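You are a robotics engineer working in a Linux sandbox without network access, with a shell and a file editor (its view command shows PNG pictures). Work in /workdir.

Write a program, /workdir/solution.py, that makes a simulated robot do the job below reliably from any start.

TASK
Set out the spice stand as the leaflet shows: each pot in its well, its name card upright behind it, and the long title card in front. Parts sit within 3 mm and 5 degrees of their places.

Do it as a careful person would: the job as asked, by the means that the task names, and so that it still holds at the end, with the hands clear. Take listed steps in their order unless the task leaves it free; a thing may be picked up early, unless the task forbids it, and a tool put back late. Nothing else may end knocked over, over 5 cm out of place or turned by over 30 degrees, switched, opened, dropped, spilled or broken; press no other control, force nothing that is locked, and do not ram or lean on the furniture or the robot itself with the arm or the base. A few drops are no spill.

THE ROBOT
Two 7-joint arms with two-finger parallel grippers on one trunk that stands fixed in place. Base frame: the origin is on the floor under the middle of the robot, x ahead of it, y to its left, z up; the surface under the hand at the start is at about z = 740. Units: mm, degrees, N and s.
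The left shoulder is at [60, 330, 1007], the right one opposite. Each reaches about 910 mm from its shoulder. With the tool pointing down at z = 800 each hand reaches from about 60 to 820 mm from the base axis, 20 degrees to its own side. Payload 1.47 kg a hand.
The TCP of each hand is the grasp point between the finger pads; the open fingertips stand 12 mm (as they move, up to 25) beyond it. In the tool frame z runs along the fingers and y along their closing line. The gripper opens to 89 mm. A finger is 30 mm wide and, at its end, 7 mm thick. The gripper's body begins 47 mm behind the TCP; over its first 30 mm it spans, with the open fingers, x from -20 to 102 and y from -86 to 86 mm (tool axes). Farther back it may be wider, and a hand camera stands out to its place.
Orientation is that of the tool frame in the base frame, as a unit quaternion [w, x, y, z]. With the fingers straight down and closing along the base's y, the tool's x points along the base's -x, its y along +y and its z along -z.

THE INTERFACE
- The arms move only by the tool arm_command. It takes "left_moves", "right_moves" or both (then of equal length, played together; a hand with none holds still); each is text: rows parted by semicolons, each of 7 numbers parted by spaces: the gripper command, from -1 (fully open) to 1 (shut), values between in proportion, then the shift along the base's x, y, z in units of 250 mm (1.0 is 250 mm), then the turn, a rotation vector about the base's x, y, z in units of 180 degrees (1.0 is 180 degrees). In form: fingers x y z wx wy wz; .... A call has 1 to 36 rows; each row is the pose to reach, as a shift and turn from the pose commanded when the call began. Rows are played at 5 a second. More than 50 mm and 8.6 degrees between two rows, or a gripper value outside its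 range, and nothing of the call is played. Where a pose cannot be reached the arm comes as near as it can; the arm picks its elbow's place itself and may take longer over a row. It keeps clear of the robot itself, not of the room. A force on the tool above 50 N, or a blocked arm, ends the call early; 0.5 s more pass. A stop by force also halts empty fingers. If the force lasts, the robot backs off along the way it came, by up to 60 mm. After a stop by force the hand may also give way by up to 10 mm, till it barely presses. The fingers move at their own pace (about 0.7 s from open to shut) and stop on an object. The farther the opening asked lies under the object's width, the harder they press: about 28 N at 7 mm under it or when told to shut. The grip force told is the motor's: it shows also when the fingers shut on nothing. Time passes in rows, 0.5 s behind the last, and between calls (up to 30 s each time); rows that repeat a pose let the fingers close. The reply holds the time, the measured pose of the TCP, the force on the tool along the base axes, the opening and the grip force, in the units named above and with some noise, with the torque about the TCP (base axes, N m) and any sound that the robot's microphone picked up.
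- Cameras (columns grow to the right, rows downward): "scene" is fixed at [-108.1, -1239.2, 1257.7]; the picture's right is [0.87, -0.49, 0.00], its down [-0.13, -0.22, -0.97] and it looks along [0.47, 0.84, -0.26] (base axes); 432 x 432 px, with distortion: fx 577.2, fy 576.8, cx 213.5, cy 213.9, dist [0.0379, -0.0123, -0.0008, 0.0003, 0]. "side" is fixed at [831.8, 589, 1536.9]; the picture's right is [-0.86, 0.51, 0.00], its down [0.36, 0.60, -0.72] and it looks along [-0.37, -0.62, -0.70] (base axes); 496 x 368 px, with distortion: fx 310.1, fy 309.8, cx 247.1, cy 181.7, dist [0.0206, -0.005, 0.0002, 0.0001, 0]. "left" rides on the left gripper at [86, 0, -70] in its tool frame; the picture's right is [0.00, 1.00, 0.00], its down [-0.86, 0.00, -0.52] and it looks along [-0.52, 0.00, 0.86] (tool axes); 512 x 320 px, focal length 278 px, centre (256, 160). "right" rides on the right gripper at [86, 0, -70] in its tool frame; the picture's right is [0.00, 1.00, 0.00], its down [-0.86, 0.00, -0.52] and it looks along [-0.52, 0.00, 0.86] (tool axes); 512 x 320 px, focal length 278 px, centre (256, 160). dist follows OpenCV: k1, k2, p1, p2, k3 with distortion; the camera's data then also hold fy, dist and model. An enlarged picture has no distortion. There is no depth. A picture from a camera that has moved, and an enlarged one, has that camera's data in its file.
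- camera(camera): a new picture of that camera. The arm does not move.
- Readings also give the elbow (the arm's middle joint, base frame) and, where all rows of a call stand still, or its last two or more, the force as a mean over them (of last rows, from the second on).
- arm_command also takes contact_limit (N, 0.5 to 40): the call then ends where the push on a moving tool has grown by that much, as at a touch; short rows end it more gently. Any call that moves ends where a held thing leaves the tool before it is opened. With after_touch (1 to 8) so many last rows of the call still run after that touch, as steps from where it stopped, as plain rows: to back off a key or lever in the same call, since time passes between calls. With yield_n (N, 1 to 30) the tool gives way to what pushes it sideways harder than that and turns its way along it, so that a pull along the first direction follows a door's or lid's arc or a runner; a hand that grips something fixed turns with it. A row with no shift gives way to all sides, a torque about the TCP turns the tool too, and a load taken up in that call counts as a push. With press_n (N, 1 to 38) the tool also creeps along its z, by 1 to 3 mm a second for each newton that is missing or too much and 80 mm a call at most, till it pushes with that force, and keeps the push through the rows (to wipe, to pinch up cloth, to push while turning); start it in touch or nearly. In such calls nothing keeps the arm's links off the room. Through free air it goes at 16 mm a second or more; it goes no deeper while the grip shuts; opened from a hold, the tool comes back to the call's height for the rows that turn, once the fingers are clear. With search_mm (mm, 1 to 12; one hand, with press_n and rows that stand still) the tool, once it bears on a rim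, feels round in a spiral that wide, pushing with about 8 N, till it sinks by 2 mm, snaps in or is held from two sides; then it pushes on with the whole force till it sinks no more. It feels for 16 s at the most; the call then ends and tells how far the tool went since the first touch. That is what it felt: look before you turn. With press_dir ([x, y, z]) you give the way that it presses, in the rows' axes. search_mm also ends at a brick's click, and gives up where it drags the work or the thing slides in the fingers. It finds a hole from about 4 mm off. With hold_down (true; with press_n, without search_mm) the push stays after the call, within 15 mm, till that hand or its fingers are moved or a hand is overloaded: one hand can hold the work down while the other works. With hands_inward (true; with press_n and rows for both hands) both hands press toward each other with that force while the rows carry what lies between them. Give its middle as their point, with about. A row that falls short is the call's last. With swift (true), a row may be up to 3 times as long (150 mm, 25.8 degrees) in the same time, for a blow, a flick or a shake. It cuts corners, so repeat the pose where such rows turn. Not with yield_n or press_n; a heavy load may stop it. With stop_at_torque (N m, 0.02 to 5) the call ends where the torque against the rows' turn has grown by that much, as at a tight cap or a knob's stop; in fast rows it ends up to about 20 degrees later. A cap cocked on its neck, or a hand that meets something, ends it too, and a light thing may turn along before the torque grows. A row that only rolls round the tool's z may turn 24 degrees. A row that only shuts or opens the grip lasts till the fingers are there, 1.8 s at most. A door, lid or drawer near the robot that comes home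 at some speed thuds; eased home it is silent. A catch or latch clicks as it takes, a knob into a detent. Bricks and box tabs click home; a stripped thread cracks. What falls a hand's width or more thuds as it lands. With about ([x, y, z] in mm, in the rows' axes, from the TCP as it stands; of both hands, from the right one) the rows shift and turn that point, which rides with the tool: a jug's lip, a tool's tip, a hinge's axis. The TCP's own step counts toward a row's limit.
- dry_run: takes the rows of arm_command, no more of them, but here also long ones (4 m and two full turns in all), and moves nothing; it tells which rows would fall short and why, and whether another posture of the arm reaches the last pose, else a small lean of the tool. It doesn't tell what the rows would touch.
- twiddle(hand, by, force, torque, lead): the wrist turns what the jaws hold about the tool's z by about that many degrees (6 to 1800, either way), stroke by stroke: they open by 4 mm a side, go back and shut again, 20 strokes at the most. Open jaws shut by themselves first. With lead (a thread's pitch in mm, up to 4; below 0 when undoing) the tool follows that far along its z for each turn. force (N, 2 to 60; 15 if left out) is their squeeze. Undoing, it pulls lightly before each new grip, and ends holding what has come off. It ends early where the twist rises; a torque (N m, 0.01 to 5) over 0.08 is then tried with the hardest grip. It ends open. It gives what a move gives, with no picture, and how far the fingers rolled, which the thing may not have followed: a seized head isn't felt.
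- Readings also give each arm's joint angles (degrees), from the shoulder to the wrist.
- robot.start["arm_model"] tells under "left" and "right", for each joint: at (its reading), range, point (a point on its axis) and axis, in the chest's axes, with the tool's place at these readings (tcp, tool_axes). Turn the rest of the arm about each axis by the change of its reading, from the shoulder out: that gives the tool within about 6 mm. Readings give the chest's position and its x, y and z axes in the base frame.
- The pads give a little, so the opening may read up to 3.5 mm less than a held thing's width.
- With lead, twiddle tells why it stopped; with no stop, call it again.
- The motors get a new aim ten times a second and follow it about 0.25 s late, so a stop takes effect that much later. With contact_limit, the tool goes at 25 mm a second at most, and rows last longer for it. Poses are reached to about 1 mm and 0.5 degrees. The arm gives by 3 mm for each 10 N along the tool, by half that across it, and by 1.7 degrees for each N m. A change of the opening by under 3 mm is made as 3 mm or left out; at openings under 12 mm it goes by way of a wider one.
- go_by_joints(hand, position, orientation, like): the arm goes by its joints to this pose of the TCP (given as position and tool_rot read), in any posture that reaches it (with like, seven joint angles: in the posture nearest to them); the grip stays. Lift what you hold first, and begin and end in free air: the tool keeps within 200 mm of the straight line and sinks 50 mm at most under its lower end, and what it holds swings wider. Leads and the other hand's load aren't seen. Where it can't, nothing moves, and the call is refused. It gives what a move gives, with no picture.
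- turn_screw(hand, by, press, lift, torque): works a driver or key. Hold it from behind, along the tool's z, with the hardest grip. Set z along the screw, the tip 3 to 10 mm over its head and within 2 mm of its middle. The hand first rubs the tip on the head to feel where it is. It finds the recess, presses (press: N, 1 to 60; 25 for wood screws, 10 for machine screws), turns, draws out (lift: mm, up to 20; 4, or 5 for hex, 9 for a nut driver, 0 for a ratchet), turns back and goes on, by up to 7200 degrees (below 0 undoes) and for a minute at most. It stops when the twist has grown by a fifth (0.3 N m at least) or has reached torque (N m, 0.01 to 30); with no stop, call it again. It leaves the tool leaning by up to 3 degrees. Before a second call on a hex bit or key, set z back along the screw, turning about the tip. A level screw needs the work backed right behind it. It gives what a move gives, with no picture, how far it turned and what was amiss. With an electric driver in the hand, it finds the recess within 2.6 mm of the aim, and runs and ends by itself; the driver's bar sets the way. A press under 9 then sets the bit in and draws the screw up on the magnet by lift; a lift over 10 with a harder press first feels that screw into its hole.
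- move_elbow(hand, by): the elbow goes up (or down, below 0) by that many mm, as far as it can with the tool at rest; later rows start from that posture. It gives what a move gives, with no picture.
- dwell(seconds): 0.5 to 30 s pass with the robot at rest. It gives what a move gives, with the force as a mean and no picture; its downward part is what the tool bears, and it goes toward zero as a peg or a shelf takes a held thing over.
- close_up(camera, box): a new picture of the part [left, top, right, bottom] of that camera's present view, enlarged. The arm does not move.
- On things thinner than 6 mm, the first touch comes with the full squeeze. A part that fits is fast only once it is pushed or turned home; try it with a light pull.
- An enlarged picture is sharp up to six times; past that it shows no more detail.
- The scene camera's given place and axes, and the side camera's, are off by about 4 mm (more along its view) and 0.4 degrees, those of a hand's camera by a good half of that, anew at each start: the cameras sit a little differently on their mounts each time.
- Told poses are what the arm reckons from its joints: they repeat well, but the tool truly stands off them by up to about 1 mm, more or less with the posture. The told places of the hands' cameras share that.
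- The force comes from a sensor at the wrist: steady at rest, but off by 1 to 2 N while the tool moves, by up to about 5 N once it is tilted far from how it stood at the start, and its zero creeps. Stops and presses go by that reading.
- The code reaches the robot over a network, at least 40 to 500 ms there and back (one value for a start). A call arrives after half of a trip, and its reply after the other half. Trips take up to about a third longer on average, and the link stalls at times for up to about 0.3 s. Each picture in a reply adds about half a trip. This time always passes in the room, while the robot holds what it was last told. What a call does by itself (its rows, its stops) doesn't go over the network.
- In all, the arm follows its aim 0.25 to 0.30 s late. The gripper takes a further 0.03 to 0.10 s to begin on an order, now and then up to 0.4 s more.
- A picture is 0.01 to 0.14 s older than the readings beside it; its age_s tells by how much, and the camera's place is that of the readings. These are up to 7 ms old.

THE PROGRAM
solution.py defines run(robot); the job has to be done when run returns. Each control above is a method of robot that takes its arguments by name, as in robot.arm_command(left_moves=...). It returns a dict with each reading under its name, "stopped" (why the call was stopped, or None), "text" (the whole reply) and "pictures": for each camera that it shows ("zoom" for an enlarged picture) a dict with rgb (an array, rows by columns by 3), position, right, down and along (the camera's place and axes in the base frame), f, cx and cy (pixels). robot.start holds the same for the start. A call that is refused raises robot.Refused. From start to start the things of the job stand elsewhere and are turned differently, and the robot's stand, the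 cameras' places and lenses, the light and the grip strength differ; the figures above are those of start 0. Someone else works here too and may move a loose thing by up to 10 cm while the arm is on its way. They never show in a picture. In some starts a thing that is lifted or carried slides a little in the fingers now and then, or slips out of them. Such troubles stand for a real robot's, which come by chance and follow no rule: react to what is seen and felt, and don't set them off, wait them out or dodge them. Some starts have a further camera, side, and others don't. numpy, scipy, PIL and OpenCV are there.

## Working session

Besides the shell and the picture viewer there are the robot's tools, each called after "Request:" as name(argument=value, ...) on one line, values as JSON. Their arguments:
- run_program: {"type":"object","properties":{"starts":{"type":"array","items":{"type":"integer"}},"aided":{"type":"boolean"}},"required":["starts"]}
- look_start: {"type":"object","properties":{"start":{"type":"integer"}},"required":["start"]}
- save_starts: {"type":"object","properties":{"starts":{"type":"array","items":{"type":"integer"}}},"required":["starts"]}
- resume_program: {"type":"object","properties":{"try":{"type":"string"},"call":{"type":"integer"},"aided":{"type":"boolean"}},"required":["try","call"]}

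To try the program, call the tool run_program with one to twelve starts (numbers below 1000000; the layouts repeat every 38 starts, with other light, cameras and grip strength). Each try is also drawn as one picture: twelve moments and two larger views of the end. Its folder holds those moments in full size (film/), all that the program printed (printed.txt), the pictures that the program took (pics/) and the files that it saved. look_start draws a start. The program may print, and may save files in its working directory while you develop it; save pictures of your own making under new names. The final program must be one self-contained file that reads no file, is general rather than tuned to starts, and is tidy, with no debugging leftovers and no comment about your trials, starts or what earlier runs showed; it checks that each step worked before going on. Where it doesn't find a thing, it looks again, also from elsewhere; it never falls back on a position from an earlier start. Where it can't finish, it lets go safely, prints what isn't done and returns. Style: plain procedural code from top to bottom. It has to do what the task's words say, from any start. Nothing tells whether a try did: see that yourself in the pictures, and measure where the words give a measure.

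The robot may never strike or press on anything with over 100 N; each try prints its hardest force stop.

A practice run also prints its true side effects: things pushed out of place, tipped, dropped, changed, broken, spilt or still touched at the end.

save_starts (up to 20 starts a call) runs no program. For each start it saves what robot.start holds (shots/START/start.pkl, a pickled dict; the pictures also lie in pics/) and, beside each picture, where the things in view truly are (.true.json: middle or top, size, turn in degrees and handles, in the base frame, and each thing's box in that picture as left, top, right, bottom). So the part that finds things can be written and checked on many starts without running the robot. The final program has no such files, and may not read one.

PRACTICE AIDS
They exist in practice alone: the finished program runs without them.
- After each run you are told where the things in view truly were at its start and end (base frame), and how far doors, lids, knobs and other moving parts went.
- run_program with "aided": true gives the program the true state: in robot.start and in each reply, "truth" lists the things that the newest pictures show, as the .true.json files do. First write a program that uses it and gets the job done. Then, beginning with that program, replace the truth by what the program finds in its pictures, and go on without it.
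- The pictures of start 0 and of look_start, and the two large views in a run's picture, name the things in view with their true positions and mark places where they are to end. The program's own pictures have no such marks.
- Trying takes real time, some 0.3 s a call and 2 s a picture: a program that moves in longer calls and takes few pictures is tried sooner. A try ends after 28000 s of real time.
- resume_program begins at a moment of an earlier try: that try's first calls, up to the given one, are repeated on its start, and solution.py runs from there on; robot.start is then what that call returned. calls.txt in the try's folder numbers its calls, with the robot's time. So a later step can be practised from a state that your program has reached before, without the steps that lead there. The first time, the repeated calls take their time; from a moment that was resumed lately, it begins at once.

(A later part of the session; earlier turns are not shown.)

```bash
cd /workdir && sed -n 283,540p src/e_work.py
```

```text
    POSE[name] = raised(POSE[name], np.clip(sunk, 0, 5))
    rack, options = ROBOT.get("rack home", POSE["rack"]), []
    frame = at(*rack[:3, 3], rz=(heading(rack[:, 0]) + 45) % 90 - 45)
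    for leeway in (0, 30, 999):
        if leeway > 30 and "rack home" not in ROBOT:
            return None
        foreign = [block((leeway - 170, 2000), (-1500, -195 - leeway), (0, 9)),
                   block((leeway + 100, 2000), (-1500, -195 - leeway), (0, 130)),
                   block((leeway + 175, 2000), (-70, 900), (0, 130))]
        heights = relief(things(name) + [(frame @ pose, half) for pose, half in foreign])
        options.append(search_pushes(name, target, heights, tried))
        if options[-1][0] < 200:
            break
    _, strokes = min(options, key=lambda option: option[0])
    if not strokes:
        raise Trouble("there is no room to slide the %s" % name)
    return strokes[0]


def overhang(name):
    """How far a card is to jut out over the table's edge: enough to grip, too little to tip."""
    return 0.37 * CARD_SIZE[name][1]


def plan_last_slide(name):
    """The stroke that turns a card's top toward the robot and, unless that is far, slides it over the table's edge."""
    (x, y, _), height = centre_of(name, POSE[name]), CARD_SIZE[name][1]
    opening, options = height + 6, []
    for flip in (0, 180):
        start = straddle(x, y, TABLE, heading(POSE[name][:, 2]) + flip, opening)
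        turned = straddle(x, y, TABLE, 180 + flip, opening)
        out = ROBOT["edge"] - overhang(name) + height - opening / 2 - x
        end = at(out if POSE[name][0, 2] < -0.87 else -5) @ turned
        options.append((stroke_cost(start, end), opening, start, turned, end))
    return min(options, key=lambda option: option[0])[1:]


def seating_cost(name, grip):
    return plan_seat(name, POSE["stand"], grip, things(name))[0]


def plan_face_grip(name):
    """The card's pose and the hand's to take a fallen card by its faces from any side; None without room.

    Both faces carry the same print, so the card may count as turned round.
    """
    table = [block((ROBOT.get("edge", 0), 1200), (-1200, 900), (0, TABLE)),
             block((0, 1200), (OPEN_SIDE + 200, 900), (0, TABLE))]
    obstacles, options = things(name) + table, []
    for x, bearing, flip, bite in itertools.product(holding_places(name), range(0, 360, 10), (0, 180), (11, 16, 22)):
        aim = MIDDLE[name] @ at(x, ry=bearing) @ DOWN @ at(rz=flip)
        edge = placed(inv(aim), EDGES[name][:, :3])
        grip = aim @ at(z=edge[np.abs(edge[:, 0]) < 3, 2].min() + bite - fingertip(0))
        pose = POSE[name] @ grip
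        if pose[2, 2] > 0.1 or strain("right", pose) > AWKWARD:
            continue
        way_in = [pose] + [raised(backed(pose, 38), by) for by in (0, 30, 60)]
        gap = min(clearance(placed(step, HAND_SKIN[14]), obstacles) for step in way_in)
        cost = strain("right", pose) + max(0, 5 - gap) ** 2 + 22 - bite + 10 * pose[2, 2] + abs(x) / 10
        for face, price in ((at(), 0), (at(rz=180), 15)) if gap > 1.5 else ():
            seating = min(AWKWARD, seating_cost(name, face @ grip))
            options.append((cost + price + seating, POSE[name] @ face, pose))
    return min(options, key=lambda option: option[0])[1:] if options else None


def plan_lay_down(name):
    """The hand's pose that leans the card it holds on the open table."""
    card, options = placed(inv(tool("right")) @ POSE[name], skin(BOXES[name])), []
    for bearing, side in itertools.product(range(0, 360, 20), (45, -45)):
        pose = at(rz=bearing) @ at(rx=side) @ DOWN
        points = placed(pose, card)
        pose = at(*(360, OPEN_SIDE + 60) - points.mean(0)[:2], TABLE - points[:, 2].min()) @ pose
        options.append((strain("right", pose) + abs(roll("right", pose) - 180) / 10 - 20 * pose[0, 2], pose))
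    return min(options, key=lambda option: option[0])[1]


# ----------------------------------------------------------------- the work

def lower(hand, goal, step=3, limit=4):
    """Go down by feel; returns how far above the goal the hand came to rest."""
    move(hand, goal, step=step, still=2, limit=limit)
    return tool(hand)[2, 3] - goal[2, 3]


def rise(hand, by):
    move(hand, eased(hand, raised(AIM[hand], by)), step=15, still=3)


def stand_view(hand):
    """A new view of the stand, in which it has been measured again."""
    view = take_view(hand)
    if not follow(view, "stand"):
        raise Trouble("the stand is not where it was")
    return view


def draw_stand_near():
    """Take the stand by the wall between two empty wells and draw it within easy reach."""
    filled = [SEAT[name][:2, 3] for name in load("stand") if name in POTS]
    walls = [wall for wall in WALLS if all(norm(well - wall[:2]) > 40 for well in filled)]
    hands = [hand for hand in SHOULDER if not load(hand)]
    shift, options = plan_pull(), []
    if not walls or not shift.any():
        return
    for hand, (x, y, z), flip, tilt in itertools.product(hands, walls, (90, 270), (0, 6, 12)):
        grip = at(x, y, z - 9 + tilt / 4, rz=flip) @ at(ry=-tilt) @ DOWN @ at(z=-fingertip(42))
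        pose = POSE["stand"] @ grip
        gap = clearance(placed(pose, skin(hand_boxes(42)[-3:])), things())
        cost = strain(hand, pose) + strain(hand, at(*shift) @ pose)
        options.append((cost + tilt / 2 + z / 5 + max(0, 10 - gap) ** 2, hand, grip))
    _, hand, grip = min(options, key=lambda option: option[0])
    park(other(hand))
    travel(hand, eased(hand, raised(POSE["stand"] @ grip, 60)), 44)
    stand_view(hand)
    goal = at(*shift) @ POSE["stand"]
    if lower(hand, POSE["stand"] @ grip) < 3:
        set_fingers(hand, 20)
        if width(hand) > 24:
            before = tool(hand)
            move(hand, goal @ grip, step=5, still=3, limit=25)
            note("stand", at(*(tool(hand) - before)[:2, 3]) @ POSE["stand"])
        set_fingers(hand, 44)
    rise(hand, 60)
    stand_view(hand)
    if norm((POSE["stand"] - goal)[:2, 3]) > 15:
        raise Trouble("the stand did not come along")


def push_stand_back():
    """Ease the stand back toward where it was drawn from, with two fingertips on its near face."""
    way, face = (ROBOT["home"] - POSE["stand"])[:3, 3], near_face()
    if norm(way) < LEEWAY + 6 or way @ face[:3, 0] < norm(way) / 2:
        return
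    shift = at(*way * (1 - (LEEWAY - 8) / norm(way)))
    pose = face @ at(z=12, ry=-16) @ DOWN @ at(15, 0, -fingertip(75))
    hand = min(SHOULDER, key=lambda hand: strain(hand, pose) + strain(hand, shift @ pose))
    grip, away = inv(POSE["stand"]) @ pose, at(*-18 * face[:3, 0])
    park(other(hand))
    travel(hand, raised(away @ pose, 110), 75)
    stand_view(hand)
    before = POSE["stand"]
    move(hand, raised(away @ before @ grip, 50), step=20, still=0)
    if lower(hand, away @ before @ grip, 5) < 3:
        move(hand, at(*-8 * face[:3, 0]) @ before @ grip, step=3, still=0, limit=25)
        move(hand, shift @ before @ grip, step=1, still=3, limit=25)
        note("stand", at(*(tool(hand) - before @ grip)[:2, 3]) @ before)
    move(hand, away @ AIM[hand], step=3, still=0)
    rise(hand, 110)
    stand_view(hand)
    if norm((ROBOT["home"] - POSE["stand"])[:3, 3]) > LEEWAY + 6:
        raise Trouble("the stand did not slide back")


def look_again(name):
    """Find a part anew, with all that stands about it."""
    if name in CARDS:
        next(rack_views(POSE["rack"][:2, 3]))
    elif name in find_pots(POSE[name][:2, 3]):
        lose(name)
        raise Trouble("the %s was not found" % name)


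def still_there(view, name):
    """Look at a part from above before taking it; returns whether all is where it was."""
    before = dict(POSE)
    if name in CARDS:
        seen = follow(view, CARRIER[name])
    else:
        found = spot_pots(view, POSE[name], [pot for pot in POTS if pot not in CARRIER], 120)
        POSE.update(found)
        seen = name in found
    if not seen:
        look_again(name)
    elif name in CARDS:
        slot = stood_up(POSE[name])
        pose, quality = fit_in_slot(view, name, slot)
        POSE[name] = pose if quality > SURE and leans(pose) else slot
    return seen and all(norm((POSE[thing] - pose)[:3, 3]) < 6 for thing, pose in before.items())


def grasp(hand, name, pose, aside=(0, 0, 0)):
    """Go down to a part, grip it and lift it a little; returns whether the hand has it.

    The hand comes down aside of the pose where a card leans, and stands it up before gripping.
    """
    opening, entry = OPENING[hand], at(*aside) @ pose
    move(hand, eased(hand, backed(entry, 38)), step=15, still=0)
    lower(hand, entry, 5, 6)
    if norm((tool(hand) - entry)[:3, 3]) > 3.5:
        return False
    if norm(aside) > 1:
        move(hand, pose, step=2, still=3, limit=6)
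    set_fingers(hand, 30 if name in POTS else 0)
    if not holds(hand, name) or width(hand) > opening - 9:
        set_fingers(hand, opening)
        return False
    POSE[name] = tool(hand) @ inv(pose) @ POSE[name]
    CARRIER[name] = hand
    move(hand, raised(AIM[hand], DEPTH + 2), step=6)
    return True


def let_go(name):
    hand = CARRIER.pop(name)
    set_fingers(hand, width(hand) + (14 if name in POTS else 10.5))


def back_off(hand):
    move(hand, eased(hand, backed(AIM[hand], 45)), step=10, still=0)
    rise(hand, 50)


def put_down(hand, name, pose=None):
    """Lower a held part by feel onto the free table, and let it go."""
    if name in CARDS:
        pose = plan_lay_down(name)
    elif pose is None:
        grip = inv(POSE[name] @ MIDDLE[name]) @ tool(hand)
        grip = at(rz=90 - heading(grip[:, 1])) @ grip
        pose = plan_put_down(hand, name, free_spot(hand, name), grip, 60)[1]
    travel(hand, eased(hand, raised(pose, HOVER)))
    lower(hand, raised(pose, -6))
    let_go(name)
    lose(name)
    back_off(hand)


def post_other_hand(name, aslant=0):
    """The hand that does not set this part goes out of the way or, for a card, to where it can watch."""
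    if name in POTS:
        park("right")
    else:
        travel("left", watch_pose(name, aslant), FULLY_OPEN)


def take(name):
    """Pick a part up."""
    hand = hand_for(name)
    for _ in range(4):
        post_other_hand(name)
        _, turn, grip = plan_take(name, POSE["stand"], things(name))
        travel(hand, eased(hand, raised(stood_up(POSE[name]) @ turn @ grip, 70)), approach_opening(name))
        if still_there(take_view(hand), name):
            seen, POSE[name] = POSE[name], stood_up(POSE[name]) @ turn
            if grasp(hand, name, POSE[name] @ grip, ((seen - stood_up(seen)) @ grip)[:3, 3]):
                return
            POSE[name] = seen
            rise(hand, 70)
            look_again(name)
    lose(name)
    raise Trouble("the %s could not be taken" % name)


def watch(name):
    """A close view of a card and the stand, from the left hand, tied to the stand's known pose."""
    view = take_view("left", placed(POSE["stand"] @ SEAT[name], (0, 0, HOVER)), 250)
    guesses = [POSE["stand"]] + sweep(view, POSE["stand"], EDGES["stand"], 8, [0])
    pose, quality = best_fit(view, "stand", guesses, (3, 3, 1.5, 0.15, 0.15, 0.4))
```

```bash
cd /workdir && cat src/a_model.py && cat src/z_dev.py && cat x.py && cat exp.py
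```

```text
"""Set out the spice stand as its leaflet shows.

The left hand sets the pots. The right hand sets the cards while the left
hand's camera watches them. Poses are 4 x 4 matrices in the base frame, in mm.
"""
import heapq
import itertools

import cv2
import numpy as np
from numpy.linalg import inv, norm
from scipy.optimize import least_squares, linear_sum_assignment, linprog
from scipy.spatial.transform import Rotation

# ------------------------------------------------------------------ the job

# The leaflet's rows, from left to right as seen from the stand's front.
BACK_ROW = ("salt", "pepper", "sumac")
FRONT_ROW = ("paprika", "turmeric", "oregano")
COLOURS = {"salt": (180, 175, 170), "pepper": (62, 60, 58), "sumac": (105, 65, 115),
           "paprika": (155, 62, 55), "turmeric": (175, 142, 55), "oregano": (78, 118, 68),
           "title": (55, 90, 135), "wood": (170, 125, 80)}
POTS = [spice + " pot" for spice in BACK_ROW + FRONT_ROW]
CARDS = [spice + " card" for spice in BACK_ROW + FRONT_ROW] + ["title card"]
STEPS = POTS[:3] + CARDS[:3] + POTS[3:] + CARDS[3:]

# A thing's frame: origin under its middle, x to the right, y to the back, z up.
TABLE = 740.0
BOARD = 12.0
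TIERS = ((-96, -74, 19), (-74, 11, 30), (11, 96, 56))  # front, back, height
WELLS = [(x, y, z) for y, z in ((42, 56), (-43, 30)) for x in (-74, 0, 74)]
WALLS = [(x, y, z) for _, y, z in WELLS[::3] for x in (-37, 37)]  # between the wells
SLOTS = [(x, y + 39, z) for x, y, z in WELLS] + [(0, -87, 19)]
RACK_SLOTS = [(x, y, 24) for y in (80, 0) for x in (-72, 0, 72)] + [(0, -80, 24)]
DEPTH = 13.0  # of wells and slots
POT_RADIUS, POT_HEIGHT = 22.5, 38.0
CARD_SIZE = {name: (150, 38) if name == "title card" else (50, 66) for name in CARDS}
CARD_THICKNESS = 2.3

SHOULDER = {"left": np.array([60.0, 330.0, 1007.0]), "right": np.array([60.0, -330.0, 1007.0])}
FULLY_OPEN = 88.8

ROBOT = {}    # the robot and its last readings
AIM = {}      # the pose that each hand was last sent to
OPENING = {}  # the opening that each hand was last asked for
MOUNT = {}    # how each hand's camera truly sits, from where it is said to
GLARE = {}    # how much brighter than usual each hand's camera shows things
POSE = {}     # where each thing was last seen
CARRIER = {}  # what a thing rides on: the stand, the rack or a hand
LOST = {}     # where each missing part was last


class Trouble(Exception):
    """A step did not go as it should."""


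# ----------------------------------------------------------------- geometry

def at(x=0.0, y=0.0, z=0.0, rx=0.0, ry=0.0, rz=0.0):
    """A pose from a shift and a rotation vector in degrees."""
    pose = np.eye(4)
    pose[:3, :3] = cv2.Rodrigues(np.radians([float(rx), ry, rz]))[0]
    pose[:3, 3] = x, y, z
    return pose


def parts(pose):
    """The six numbers from which at() makes this pose."""
    return np.r_[pose[:3, 3], Rotation.from_matrix(pose[:3, :3]).as_rotvec(degrees=True)]


def heading(vector):
    return np.degrees(np.arctan2(vector[1], vector[0]))


def placed(pose, points):
    return np.asarray(points, float) @ pose[:3, :3].T + pose[:3, 3]


def placed_edges(pose, edges):
    return np.c_[placed(pose, edges[:, :3]), edges[:, 3:] @ pose[:3, :3].T]


def line(a, b, spacing=3.0):
    """Edge samples (point, tangent) between two corners."""
    a, b = np.array(a, float), np.array(b, float)
    length = norm(b - a)
    steps = np.linspace(1.2, length - 1.2, max(3, int(length / spacing)))
    return np.c_[a + np.outer(steps / length, b - a), np.tile((b - a) / length, (len(steps), 1))]


def rectangle(x, y, z, half_x, half_y, spacing=3.0):
    corners = [(x + i * half_x, y + j * half_y, z) for i, j in ((-1, -1), (1, -1), (1, 1), (-1, 1))]
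    return np.vstack([line(corners[k - 1], corners[k], spacing) for k in range(4)])


def circle(x, y, z, radius, count=40):
    c, s = np.cos(np.arange(count) * 2 * np.pi / count), np.sin(np.arange(count) * 2 * np.pi / count)
    return np.c_[x + radius * c, y + radius * s, z + 0 * c, -s, c, 0 * c]


def block(xs, ys, zs, turn=0.0):
    """A box, as its pose and half sizes, from its limits."""
    limits = np.array([xs, ys, zs], float)
    return at(rz=turn) @ at(*limits.mean(1)), np.abs(np.diff(limits)[:, 0]) / 2


def build_shapes():
    """The edges that each thing shows, and the boxes that it fills."""
    edges, boxes = {}, {}
    stand = [line((-111, 96, 56), (111, 96, 56), 4)]
    for front, back, z in TIERS:
        stand += [line((-111, front, z), (111, front, z), 4)]
        stand += [line((x, front, z), (x, back, z)) for x in (-111, 111)]
    for x, y, z in WELLS:
        stand += [circle(x, y, z, 25.5), circle(x, y, z - 2, 23.5)]
    stand += [rectangle(*slot, CARD_SIZE[name][0] / 2 + 1.3, 3.2) for slot, name in zip(SLOTS, CARDS)]
    edges["stand"] = np.vstack(stand)
    boxes["stand"] = [block((-111, 111), (front, back), (0, z)) for front, back, z in TIERS]

    rack = [rectangle(0, y, 24, 108, 9) for y in (-80, 0, 80)] + [rectangle(0, 0, BOARD, 110, 120, 6)]
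    rack += [rectangle(*slot, CARD_SIZE[name][0] / 2 + 1.3, 3) for slot, name in zip(RACK_SLOTS, CARDS)]
    edges["rack"] = np.vstack(rack)
    boxes["rack"] = [block((-110, 110), (-120, 120), (0, BOARD))]
    boxes["rack"] += [block((-108, 108), (y - 9, y + 9), (BOARD, 24)) for y in (-80, 0, 80)]

    edges["pot board"] = rectangle(0, 0, BOARD, 85, 120)
    boxes["pot board"] = [block((-85, 85), (-120, 120), (0, BOARD))]

    for name in POTS:
        edges[name] = np.vstack([circle(0, 0, POT_HEIGHT - 1, POT_RADIUS), circle(0, 0, POT_HEIGHT, 19.5),
                                 circle(0, 0, 1.7, POT_RADIUS)])
        boxes[name] = [block((-21.5, 21.5), (-5.8, 5.8), (0, POT_HEIGHT), turn) for turn in range(0, 180, 30)]
    for name, (length, height) in CARD_SIZE.items():
        faces = [rectangle(0, height / 2, z * CARD_THICKNESS / 2, length / 2, height / 2, 2) for z in (-1, 1)]
        edges[name] = placed_edges(at(rx=90), np.vstack(faces))
        boxes[name] = [block((-length / 2, length / 2), (-CARD_THICKNESS / 2, CARD_THICKNESS / 2), (0, height))]
    return edges, boxes


EDGES, BOXES = build_shapes()
SEAT = {name: at(x, y, z - DEPTH) for name, (x, y, z) in zip(POTS + CARDS, WELLS + SLOTS)}
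RACK_SEAT = {name: at(x, y, BOARD) for name, (x, y, _) in zip(CARDS, RACK_SLOTS)}
DOWN = at(ry=180)
MIDDLE = {name: at(z=(POT_HEIGHT if name in POTS else CARD_SIZE[name][1]) / 2) for name in STEPS}
TABLE_TOP = block((0, 1200), (-900, 900), (0, TABLE))


def centre_of(name, pose):
    return (pose @ MIDDLE[name])[:3, 3]


def fingertip(opening):
    """How far the fingertips stand beyond the TCP at this opening."""
    return np.interp(opening, (30, 45, 62, 75, FULLY_OPEN), (24.4, 23.3, 21, 17.5, 12))


def hand_boxes(opening):
    """The fingers, the gripper's body, the wrist and the camera, in the tool frame."""
    tip, gap = fingertip(opening), opening / 2
    boxes = []
    for side in (-1, 1):
        boxes += [block((-15, 15), (side * gap, side * (gap + 7)), (tip - 42, tip)),
                  block((-15, 15), (side * gap, side * (gap + 13)), (tip - 42, tip - 9)),
                  block((-15, 15), (side * gap, side * (gap + 20)), (-47, tip - 42)),
                  block((-12, 12), (side * gap, side * (55 + 0.7 * gap)), (-77, tip - 58))]
    return boxes + [block((-20, 20), (-55, 55), (-77, -47)), block((-42, 42), (-55, 55), (-290, -77)),
                    block((42, 102), (-24, 24), (-110, -47))]


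def things(*leave_out):
    """The boxes of all known things, in the base frame."""
    return [(POSE[name] @ pose, half) for name in BOXES if name in POSE and name not in leave_out
            for pose, half in BOXES[name]]


def in_boxes(points, boxes):
    """The points in each box's own frame, and the boxes' half sizes."""
    poses, halves = (np.array(column) for column in zip(*boxes))
    return (np.atleast_2d(points) - poses[:, None, :3, 3]) @ poses[:, :3, :3], halves[:, None]


def hidden(points, eye, boxes, margin):
    """Which points have a box between them and the eye."""
    start, half = in_boxes(points, boxes)
    ray = in_boxes(eye, boxes)[0] - start + 1e-9
    a, b = (-half - margin - start) / ray, (half + margin - start) / ray
    enter, leave = np.minimum(a, b).max(2).clip(0), np.maximum(a, b).min(2)
    return ((enter < leave) & (leave < 1)).any(0)


def skin(boxes, spacing=9.0):
    """Points along the edges of the boxes."""
    points = []
    for pose, half in boxes:
        axes = [np.linspace(-h, h, min(12, 2 + int(2 * h / spacing))) for h in half]
        grid = np.array(list(itertools.product(*axes)))
        points.append(placed(pose, grid[(np.abs(grid) > half - 1e-6).sum(1) >= 2]))
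    return np.vstack(points)


def gaps(points, boxes):
    """The distance from each point to the nearest box; negative inside one."""
    local, half = in_boxes(points, boxes)
    outside = np.abs(local) - half
    return (norm(outside.clip(0), axis=2) + outside.max(2).clip(None, 0)).min(0)


def clearance(points, boxes):
    return gaps(points, boxes).min()


def cells(points):
    return ((points[..., :2] + (0, 1000)) / 2).astype(np.int32)


def relief(boxes):
    """A map of how high the boxes stand over the table."""
    heights = np.full((1000, 1000), TABLE, np.float32)
    for corners in sorted((skin([box], 999) for box in boxes), key=lambda corners: corners[:, 2].max()):
        cv2.fillConvexPoly(heights, cv2.convexHull(cells(corners)), corners[:, 2].max())
    return heights


def ground(heights, points):
    spots = cells(points).clip(0, len(heights) - 1)
    return heights[spots[..., 1], spots[..., 0]]


def underside(boxes):
    """Points round the faces of a hand's boxes that look along the fingers, with a little room to spare."""
    return np.vstack([placed(pose, rectangle(0, 0, z, x + 1.5, y + 1.5, 4)[:, :3]) for pose, (x, y, z) in boxes])


# ======== development only
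import pickle as _pk, time as _tm, traceback as _tb
np.set_printoptions(precision=2, suppress=True, linewidth=200)
_D = {"n": 0, "truth": {}}
def _wrap(fname, after=None, before=None):
    f = globals()[fname]
    def g(*a, **k):
        if before: before(*a, **k)
        r = f(*a, **k)
        if after: after(r, *a, **k)
        return r
    globals()[fname] = g
def _clock(): return "%6.1f" % ROBOT["readings"].get("clock", 0)
def _mv(r, hand, *goals, **k):
    R = ROBOT["readings"]; e = parts(inv(goals[-1]) @ tool(hand)) if goals else np.zeros(6)
    print(_clock(), "  mv", hand[0], tool(hand)[:3, 3].round(), "e", e[:3].round(1), round(norm(e[3:]), 1), "sl %d roll %d w %.1f" % (slack(hand, tool(hand)), roll(hand, tool(hand)), width(hand)),
          "F", np.round(R[hand + "_wrist_force"], 0), "j", np.round(R[hand + "_joint angles"][:3]).astype(int), R["stopped"] or "", "SOUND " + R["text"][-200:] if "thud" in R["text"] or "click" in R["text"] else "")
_wrap("move", _mv)
_wrap("park", lambda r, h: print(_clock(), "  park", h, tool(h)[:3, 3].round(), np.round(ROBOT["readings"][h + "_joint angles"]), ROBOT["readings"]["stopped"] or ""))
_make = make_view
def make_view(picture, hand, hands):
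    v = _make(picture, hand, hands); _D["n"] += 1; v["n"] = _D["n"]
    d = {k: picture[k] for k in ("position", "right", "down", "along", "f", "cx", "cy")}
    d["png"] = cv2.imencode(".png", np.array(picture["rgb"])[:, :, ::-1])[1]
    _pk.dump(dict(picture=d, hand=hand, hands=hands, POSE=dict(POSE), MOUNT=dict(MOUNT), GLARE=dict(GLARE), CARRIER=dict(CARRIER), tools={h: tool(h) for h in SHOULDER}), open("v%03d.pkl" % v["n"], "wb"))
    return v
def _bf(r, view, name, *a, **k):
  import sys
  if a[1][0] != 12 and sys._getframe(2).f_code.co_name != "fit_in_well" and sys._getframe(3).f_code.co_name != "find_cards" or name == "rack": print(_clock(), "  fit v%d" % view["n"], name, parts(r[0]).round(1), "q %.2f" % r[1])
_wrap("best_fit", _bf)
def _f(r, view, name, guess, *a, **k):
    import sys
    if sys._getframe(2).f_code.co_name in ("still_there", "measure_held", "fit_in_well", "take"):
        print(_clock(), "  fit v%d" % view["n"], name, "d", parts(inv(guess) @ r[0]).round(1), "q %.2f" % r[1])
_wrap("fit", _f)
_wrap("calibrate", lambda r, h, *a: print(_clock(), "MOUNT", h, parts(MOUNT[h]), "GLARE %.2f" % GLARE[h]))
_wrap("plan_pull", lambda r: print(_clock(), "PULL", r))
_wrap("find_pots", lambda r, *a: print(_clock(), "POTS missing", r, {n[:4]: POSE[n][:3, 3].round().tolist() for n in POTS if n in POSE}, "pot board" in POSE))
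_wrap("set_part", None, lambda n, *a: print(_clock(), "PART", n))
def _tr(name):
    t = ROBOT["readings"].get("truth", []); t = t["things"] if isinstance(t, dict) else t
    name = {"title card": "long title card"}.get(name, name.replace(" card", " name card"))
    return next(("TRUE tilt %s" % x["tilt"] for x in t if x["name"] == name), "")
_wrap("how_it_sits", lambda r, v, n: print(_clock(), "SITS v%d" % v["n"], n, r, parts(inv(POSE["stand"] @ SEAT[n]) @ POSE[n]).round(1) if n in POSE else "", _tr(n)))
_wrap("inspect", lambda r: print(_clock(), "INSPECT", r))
_wrap("straighten", None, lambda n: print(_clock(), "STRAIGHTEN", n))
_wrap("regroup", None, lambda: print(_clock(), "REGROUP", ROBOT["readings"]["stopped"], "lost", {k: v[:3, 3].round() for k, v in LOST.items()}, ROBOT["readings"]["text"].split("right_elbow")[1].split("chest position")[0][25:].replace("\n", " ")))
def _tt(name):
    t = ROBOT["readings"].get("truth", []); t = t["things"] if isinstance(t, dict) else t
    name = {"title card": "long title card"}.get(name, name.replace(" card", " name card"))
    return next(("TRUE %s %s" % (x["centre"], x["tilt"]) for x in t if x["name"] == name), "")
def _pt(P, n): return "%s tilt %d top %d" % ((P @ MIDDLE[n])[:3, 3].round(), np.degrees(np.arccos(P[2, 2].clip(-1, 1))), heading(P[:, 2]))
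for _f in ("fit_tumbled", "fit_strewn"): _wrap(_f, lambda r, v, n, *c: print(_clock(), "TUMBLED v%d" % v["n"], n, _pt(r[0], n), "q %.2f" % r[1], colour_doubt(v, n, r[0]) < ALIKE, _tt(n)))
_wrap("plan_righting", lambda r, h, n, p, o: print(_clock(), "RIGHTING", h, o, "cost %d" % r[0], "take", r[1][:3, 3].round(), r[1][:3, 2], "put", r[2][:3, 3].round(), r[2][:3, 2]))
_mh = measure_held
def measure_held(name, *a):
    b = POSE[name]; r = _mh(name, *a); print(_clock(), "HELD", name, parts(inv(b) @ POSE[name])); return r
_wrap("lower", lambda r, *a, **k: print(_clock(), "  lower short %.1f" % r))
def _verdict():
    t = {}
    for c in ("scene", "right", "left"):
        r = ROBOT["robot"].camera(camera=c).get("truth")
        if r is None: return ""
        t.update({x["name"]: x for x in (r["things"] if isinstance(r, dict) else r)})
    t = {**_D["truth"], **t}
    if "spice stand" not in t: return "no stand"
    S = at(*t["spice stand"]["centre"][:2], 740, rz=t["spice stand"]["yaw"]); bad = []; worst = 0
    for n in STEPS:
        x = t.get({"title card": "long title card"}.get(n, n.replace(" card", " name card")))
        if not x: bad.append(n + "?"); continue
        e = placed(inv(S @ SEAT[n]), x["centre"]) - (0, 0, 19 if n in POTS else CARD_SIZE[n][1] / 2); worst = max(worst, norm(e))
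        if norm(e) > 3 or x["tilt"] > 2: bad.append("%s %s tilt %s" % (n, e.round(), x["tilt"]))
    return "VERDICT %s worst %.1f" % (bad or "ok", worst)
_arm = {}
def _keep(r, hand, *a):
    ROBOT["robot"]; t = ROBOT["readings"].get("truth")
    if t is not None: _D["truth"].update({x["name"]: x for x in (t["things"] if isinstance(t, dict) else t)})
_wrap("move", lambda r, hand, *a, **k: _keep(r, hand))
_wrap("park", lambda r, hand: _keep(r, hand))
_run = run
def run(robot):
    import sys, io
    out = sys.stdout; log = open("log.txt", "w"); sys.stdout = log; t = _tm.time()
    try:
        _run(robot)
    except Exception:
        _tb.print_exc(file=log); print("EXC", _tb.format_exc().splitlines()[-1], file=log)
    finally:
        sys.stdout = out; log.close()
    L = open("log.txt").read().splitlines()
    print("real %.0f s" % (_tm.time() - t), [l.split("INSPECT")[1] for l in L if "INSPECT" in l], "straighten", sum("STRAIGHTEN" in l for l in L), [l[:90] for l in L if l.startswith(("Trouble", "Not", "EXC", "The"))], _verdict())

_wrap("draw_rack_aside", None, lambda: print(_clock(), "DRAWRACK"))
_wrap("plan_slide", lambda r, n, *t: r and print(_clock(), "SLIDE", n, _pt(POSE[n], n), "op %d" % r[0], r[1][:3, 3].round(), r[1][:3, 2], "roll %d" % roll("right", r[1]), "by", (r[2] - r[1])[:2, 3].round()))
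_wrap("plan_last_slide", lambda r, n: print(_clock(), "LASTSLIDE", n, r[1][:3, 3].round(), "turn %d" % parts(inv(r[1]) @ r[2])[5], "to", r[3][:3, 3].round()))
_wrap("feel_table_edge", lambda r: print(_clock(), "EDGE", ROBOT["edge"]))
_wrap("plan_face_grip", lambda r, n: r and print(_clock(), "FACEGRIP", r[1][:3, 3].round(), r[1][:3, 2], r[1][:3, 0], "in card", (inv(r[0]) @ r[1])[:3, 3].round(), (inv(r[0]) @ r[1])[:3, 2], "seat %d" % seating_cost(n, inv(r[0]) @ r[1])))
_wrap("put_down", None, lambda h, n, *a: print(_clock(), "PUTDOWN", n))
_wrap("recover_card", lambda r, n: print(_clock(), "RECOVERED", n, CARRIER.get(n)))
_T0 = _tm.time()
class _Late(Exception): pass
def _dog(*a, **k):
    if _tm.time() - _T0 > 1800: raise _Late("watchdog")
_wrap("take_view", None, _dog)
N="turmeric card"
def run(robot):
    restore(robot); ROBOT["home"]=POSE["stand"]; CARRIER.pop(N,None); POSE.pop(N,None)
    POSE[N]=LOST[N]=at(713,-199,760,rz=90)@at(rx=78)@inv(MIDDLE[N])
    POSE[N]=find_fallen(N); print("rack",parts(POSE["rack"]))
    draw_rack_aside(); lose(N); look_again(N); print("rack",parts(POSE["rack"]))
    persist(set_part,N)
    print("done",TR(N))
"""python3 exp.py RUN VIEW tail.py : solution.py = core + saved state + tail"""
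import sys,pickle,glob,numpy as np
run,n,tail=sys.argv[1:4]
d=pickle.load(open('runs/%s/v%03d.pkl'%(run,int(n)),'rb'))
s=''.join(open(f).read() for f in sorted(glob.glob('src/[a-e]_*.py')))
if 'dev' in sys.argv: s+=open('src/z_dev.py').read()
s+='\nnp.set_printoptions(precision=2, suppress=True, linewidth=200)\ndef restore(robot):\n    ROBOT.update(robot=robot, readings=robot.start, drawn=np.zeros(2))\n'
s+='    POSE.update({k:np.array(v) for k,v in %r.items()})\n'%{k:v.tolist() for k,v in d['POSE'].items()}
s+='    MOUNT.update({k:np.array(v) for k,v in %r.items()})\n    CARRIER.update(%r)\n'%({k:v.tolist() for k,v in d['MOUNT'].items()},d['CARRIER'])
s+='    GLARE.update(%r)\n'%d.get('GLARE',dict(left=0.0,right=0.0))
s+='''    for h in SHOULDER:
        AIM[h]=tool(h); OPENING[h]=width(h) if not load(h) else 30 if h=="left" else 0
def TR(name,r=None):
    t=(r or ROBOT["readings"]).get("truth",[]); t=t["things"] if isinstance(t,dict) else t
    name={"title card":"long title card","stand":"spice stand"}.get(name,name.replace(" card"," name card"))
    return next((x for x in t if x["name"]==name),{})
'''
s+=open(tail).read()
if 'dev' in sys.argv: s+="""
_x=run
def run(robot):
    import sys
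    out=sys.stdout; sys.stdout=open("log.txt","w")
    try: _x(robot)
    except Exception: print(_tb.format_exc()[-600:])
    finally:
        sys.stdout.close(); sys.stdout=out
        print("".join(l for l in open("log.txt") if not l.lstrip()[:1].isdigit()))
"""
open('solution.py','w').write(s)
```

```bash
cd /workdir && ls runs | tail -20; ls runs/074*; tail -80 runs/074*/printed.txt; cat lg.sh; cat hook_drop.py
```

```text
066_start431
066_start432
066_start433
066_start434
066_start435
067_start427
067_start430
067_start431
067_start434
068_start430
069_start430
070_start430
071_start434
073_start1003
073_start1007
073_start207
073_start38
073_start400
073_start427
074_start1003
calls.txt
film
film.png
log.txt
pics
printed.txt
solution.py
v001.pkl
v002.pkl
v003.pkl
v004.pkl
v005.pkl
v006.pkl
v007.pkl
v008.pkl
v009.pkl
v010.pkl
v011.pkl
v012.pkl
v013.pkl
v014.pkl
v015.pkl
v016.pkl
v017.pkl
v018.pkl
v019.pkl
v020.pkl
v021.pkl
v022.pkl
v023.pkl
v024.pkl
v025.pkl
v026.pkl
v027.pkl
v028.pkl
v029.pkl
v030.pkl
v031.pkl
v032.pkl
v033.pkl
v034.pkl
v035.pkl
v036.pkl
v037.pkl
v038.pkl
v039.pkl
v040.pkl
v041.pkl
v042.pkl
v043.pkl
v044.pkl
v045.pkl
v046.pkl
v047.pkl
v048.pkl
v049.pkl
v050.pkl
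v051.pkl
v052.pkl
v053.pkl
v054.pkl
v055.pkl
v056.pkl
v057.pkl
v058.pkl
v059.pkl
v060.pkl
v061.pkl
v062.pkl
v063.pkl
rack [ 677.82 -281.04  740.      0.      0.    -88.36]
rack [ 677.48 -313.97  740.      0.      0.    -88.11]
Trouble: the right arm was stopped: stopped in row 19 (right hand): the force on the tool passed its limit at 52 N (the readings are from after the stop); the commanded pose is now the measured one.
Trouble: the right arm was stopped: it fell short.
Trouble: the right arm was stopped: it fell short.
Trouble: the turmeric card slipped out of the fingers.
done {'name': 'turmeric name card', 'centre': [605.0, -33.0, 790.0], 'size': [50.0, 2.0, 66.0], 'yaw': 85.0, 'tilt': 0, 'foot_top_z': [757.0, 823.0]}

#!/bin/bash
# lg.sh run pattern-to-start-at count
awk -v p="$2" '$0 ~ p {f=1} f' /workdir/runs/$1/log.txt | grep -v -E "${4:-  mv |  park }" | cut -c1-170 | head -${3:-60}

# ======== practice drops
import sys as _sys
_DR = {}
_move0 = move
def move(hand, *goals, **k):
    if not _DR:
        rng = _DR["rng"] = np.random.default_rng(int(abs(sum(ROBOT["robot"].start["left_position"]) * 1000)))
        pool = POOL
        _DR["plan"] = {str(n): (int(rng.uniform() < FAR), rng.uniform(0.0, 1.0)) for n in rng.choice(pool, NDROP, replace=False)}
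        print("DROPPLAN", _DR["plan"])
    names = load(hand)
    f = _sys._getframe(1)
    if names and names[0] in _DR["plan"] and f.f_code.co_name == "travel" and goals:
        leg, frac = _DR["plan"][names[0]]
        vertical = norm((goals[0] - AIM[hand])[:2, 3]) < 5 and goals[0][2, 3] > AIM[hand][2, 3]
        if (leg == 0 and vertical and frac < 0.25) or not vertical:
            if leg == 0: frac = 0.4 + 2.4 * frac if vertical else 0.2 * (frac - 0.25)
            P = path(hand, AIM[hand], goals[0], 3)
            del _DR["plan"][names[0]]
            _move0(hand, P[int(frac * (len(P) - 1))], step=20, still=1)
            print(_clock(), "DROP", names[0], POSE[names[0]][:3, 3].round())
            _move0(hand, opening=width(hand) + 5, still=4)
            AIM[hand] = tool(hand); lose(names[0])
            print(_clock(), "LANDED", _tt(names[0]))
            raise Trouble("the %s was let fall" % names[0])
    return _move0(hand, *goals, **k)
```

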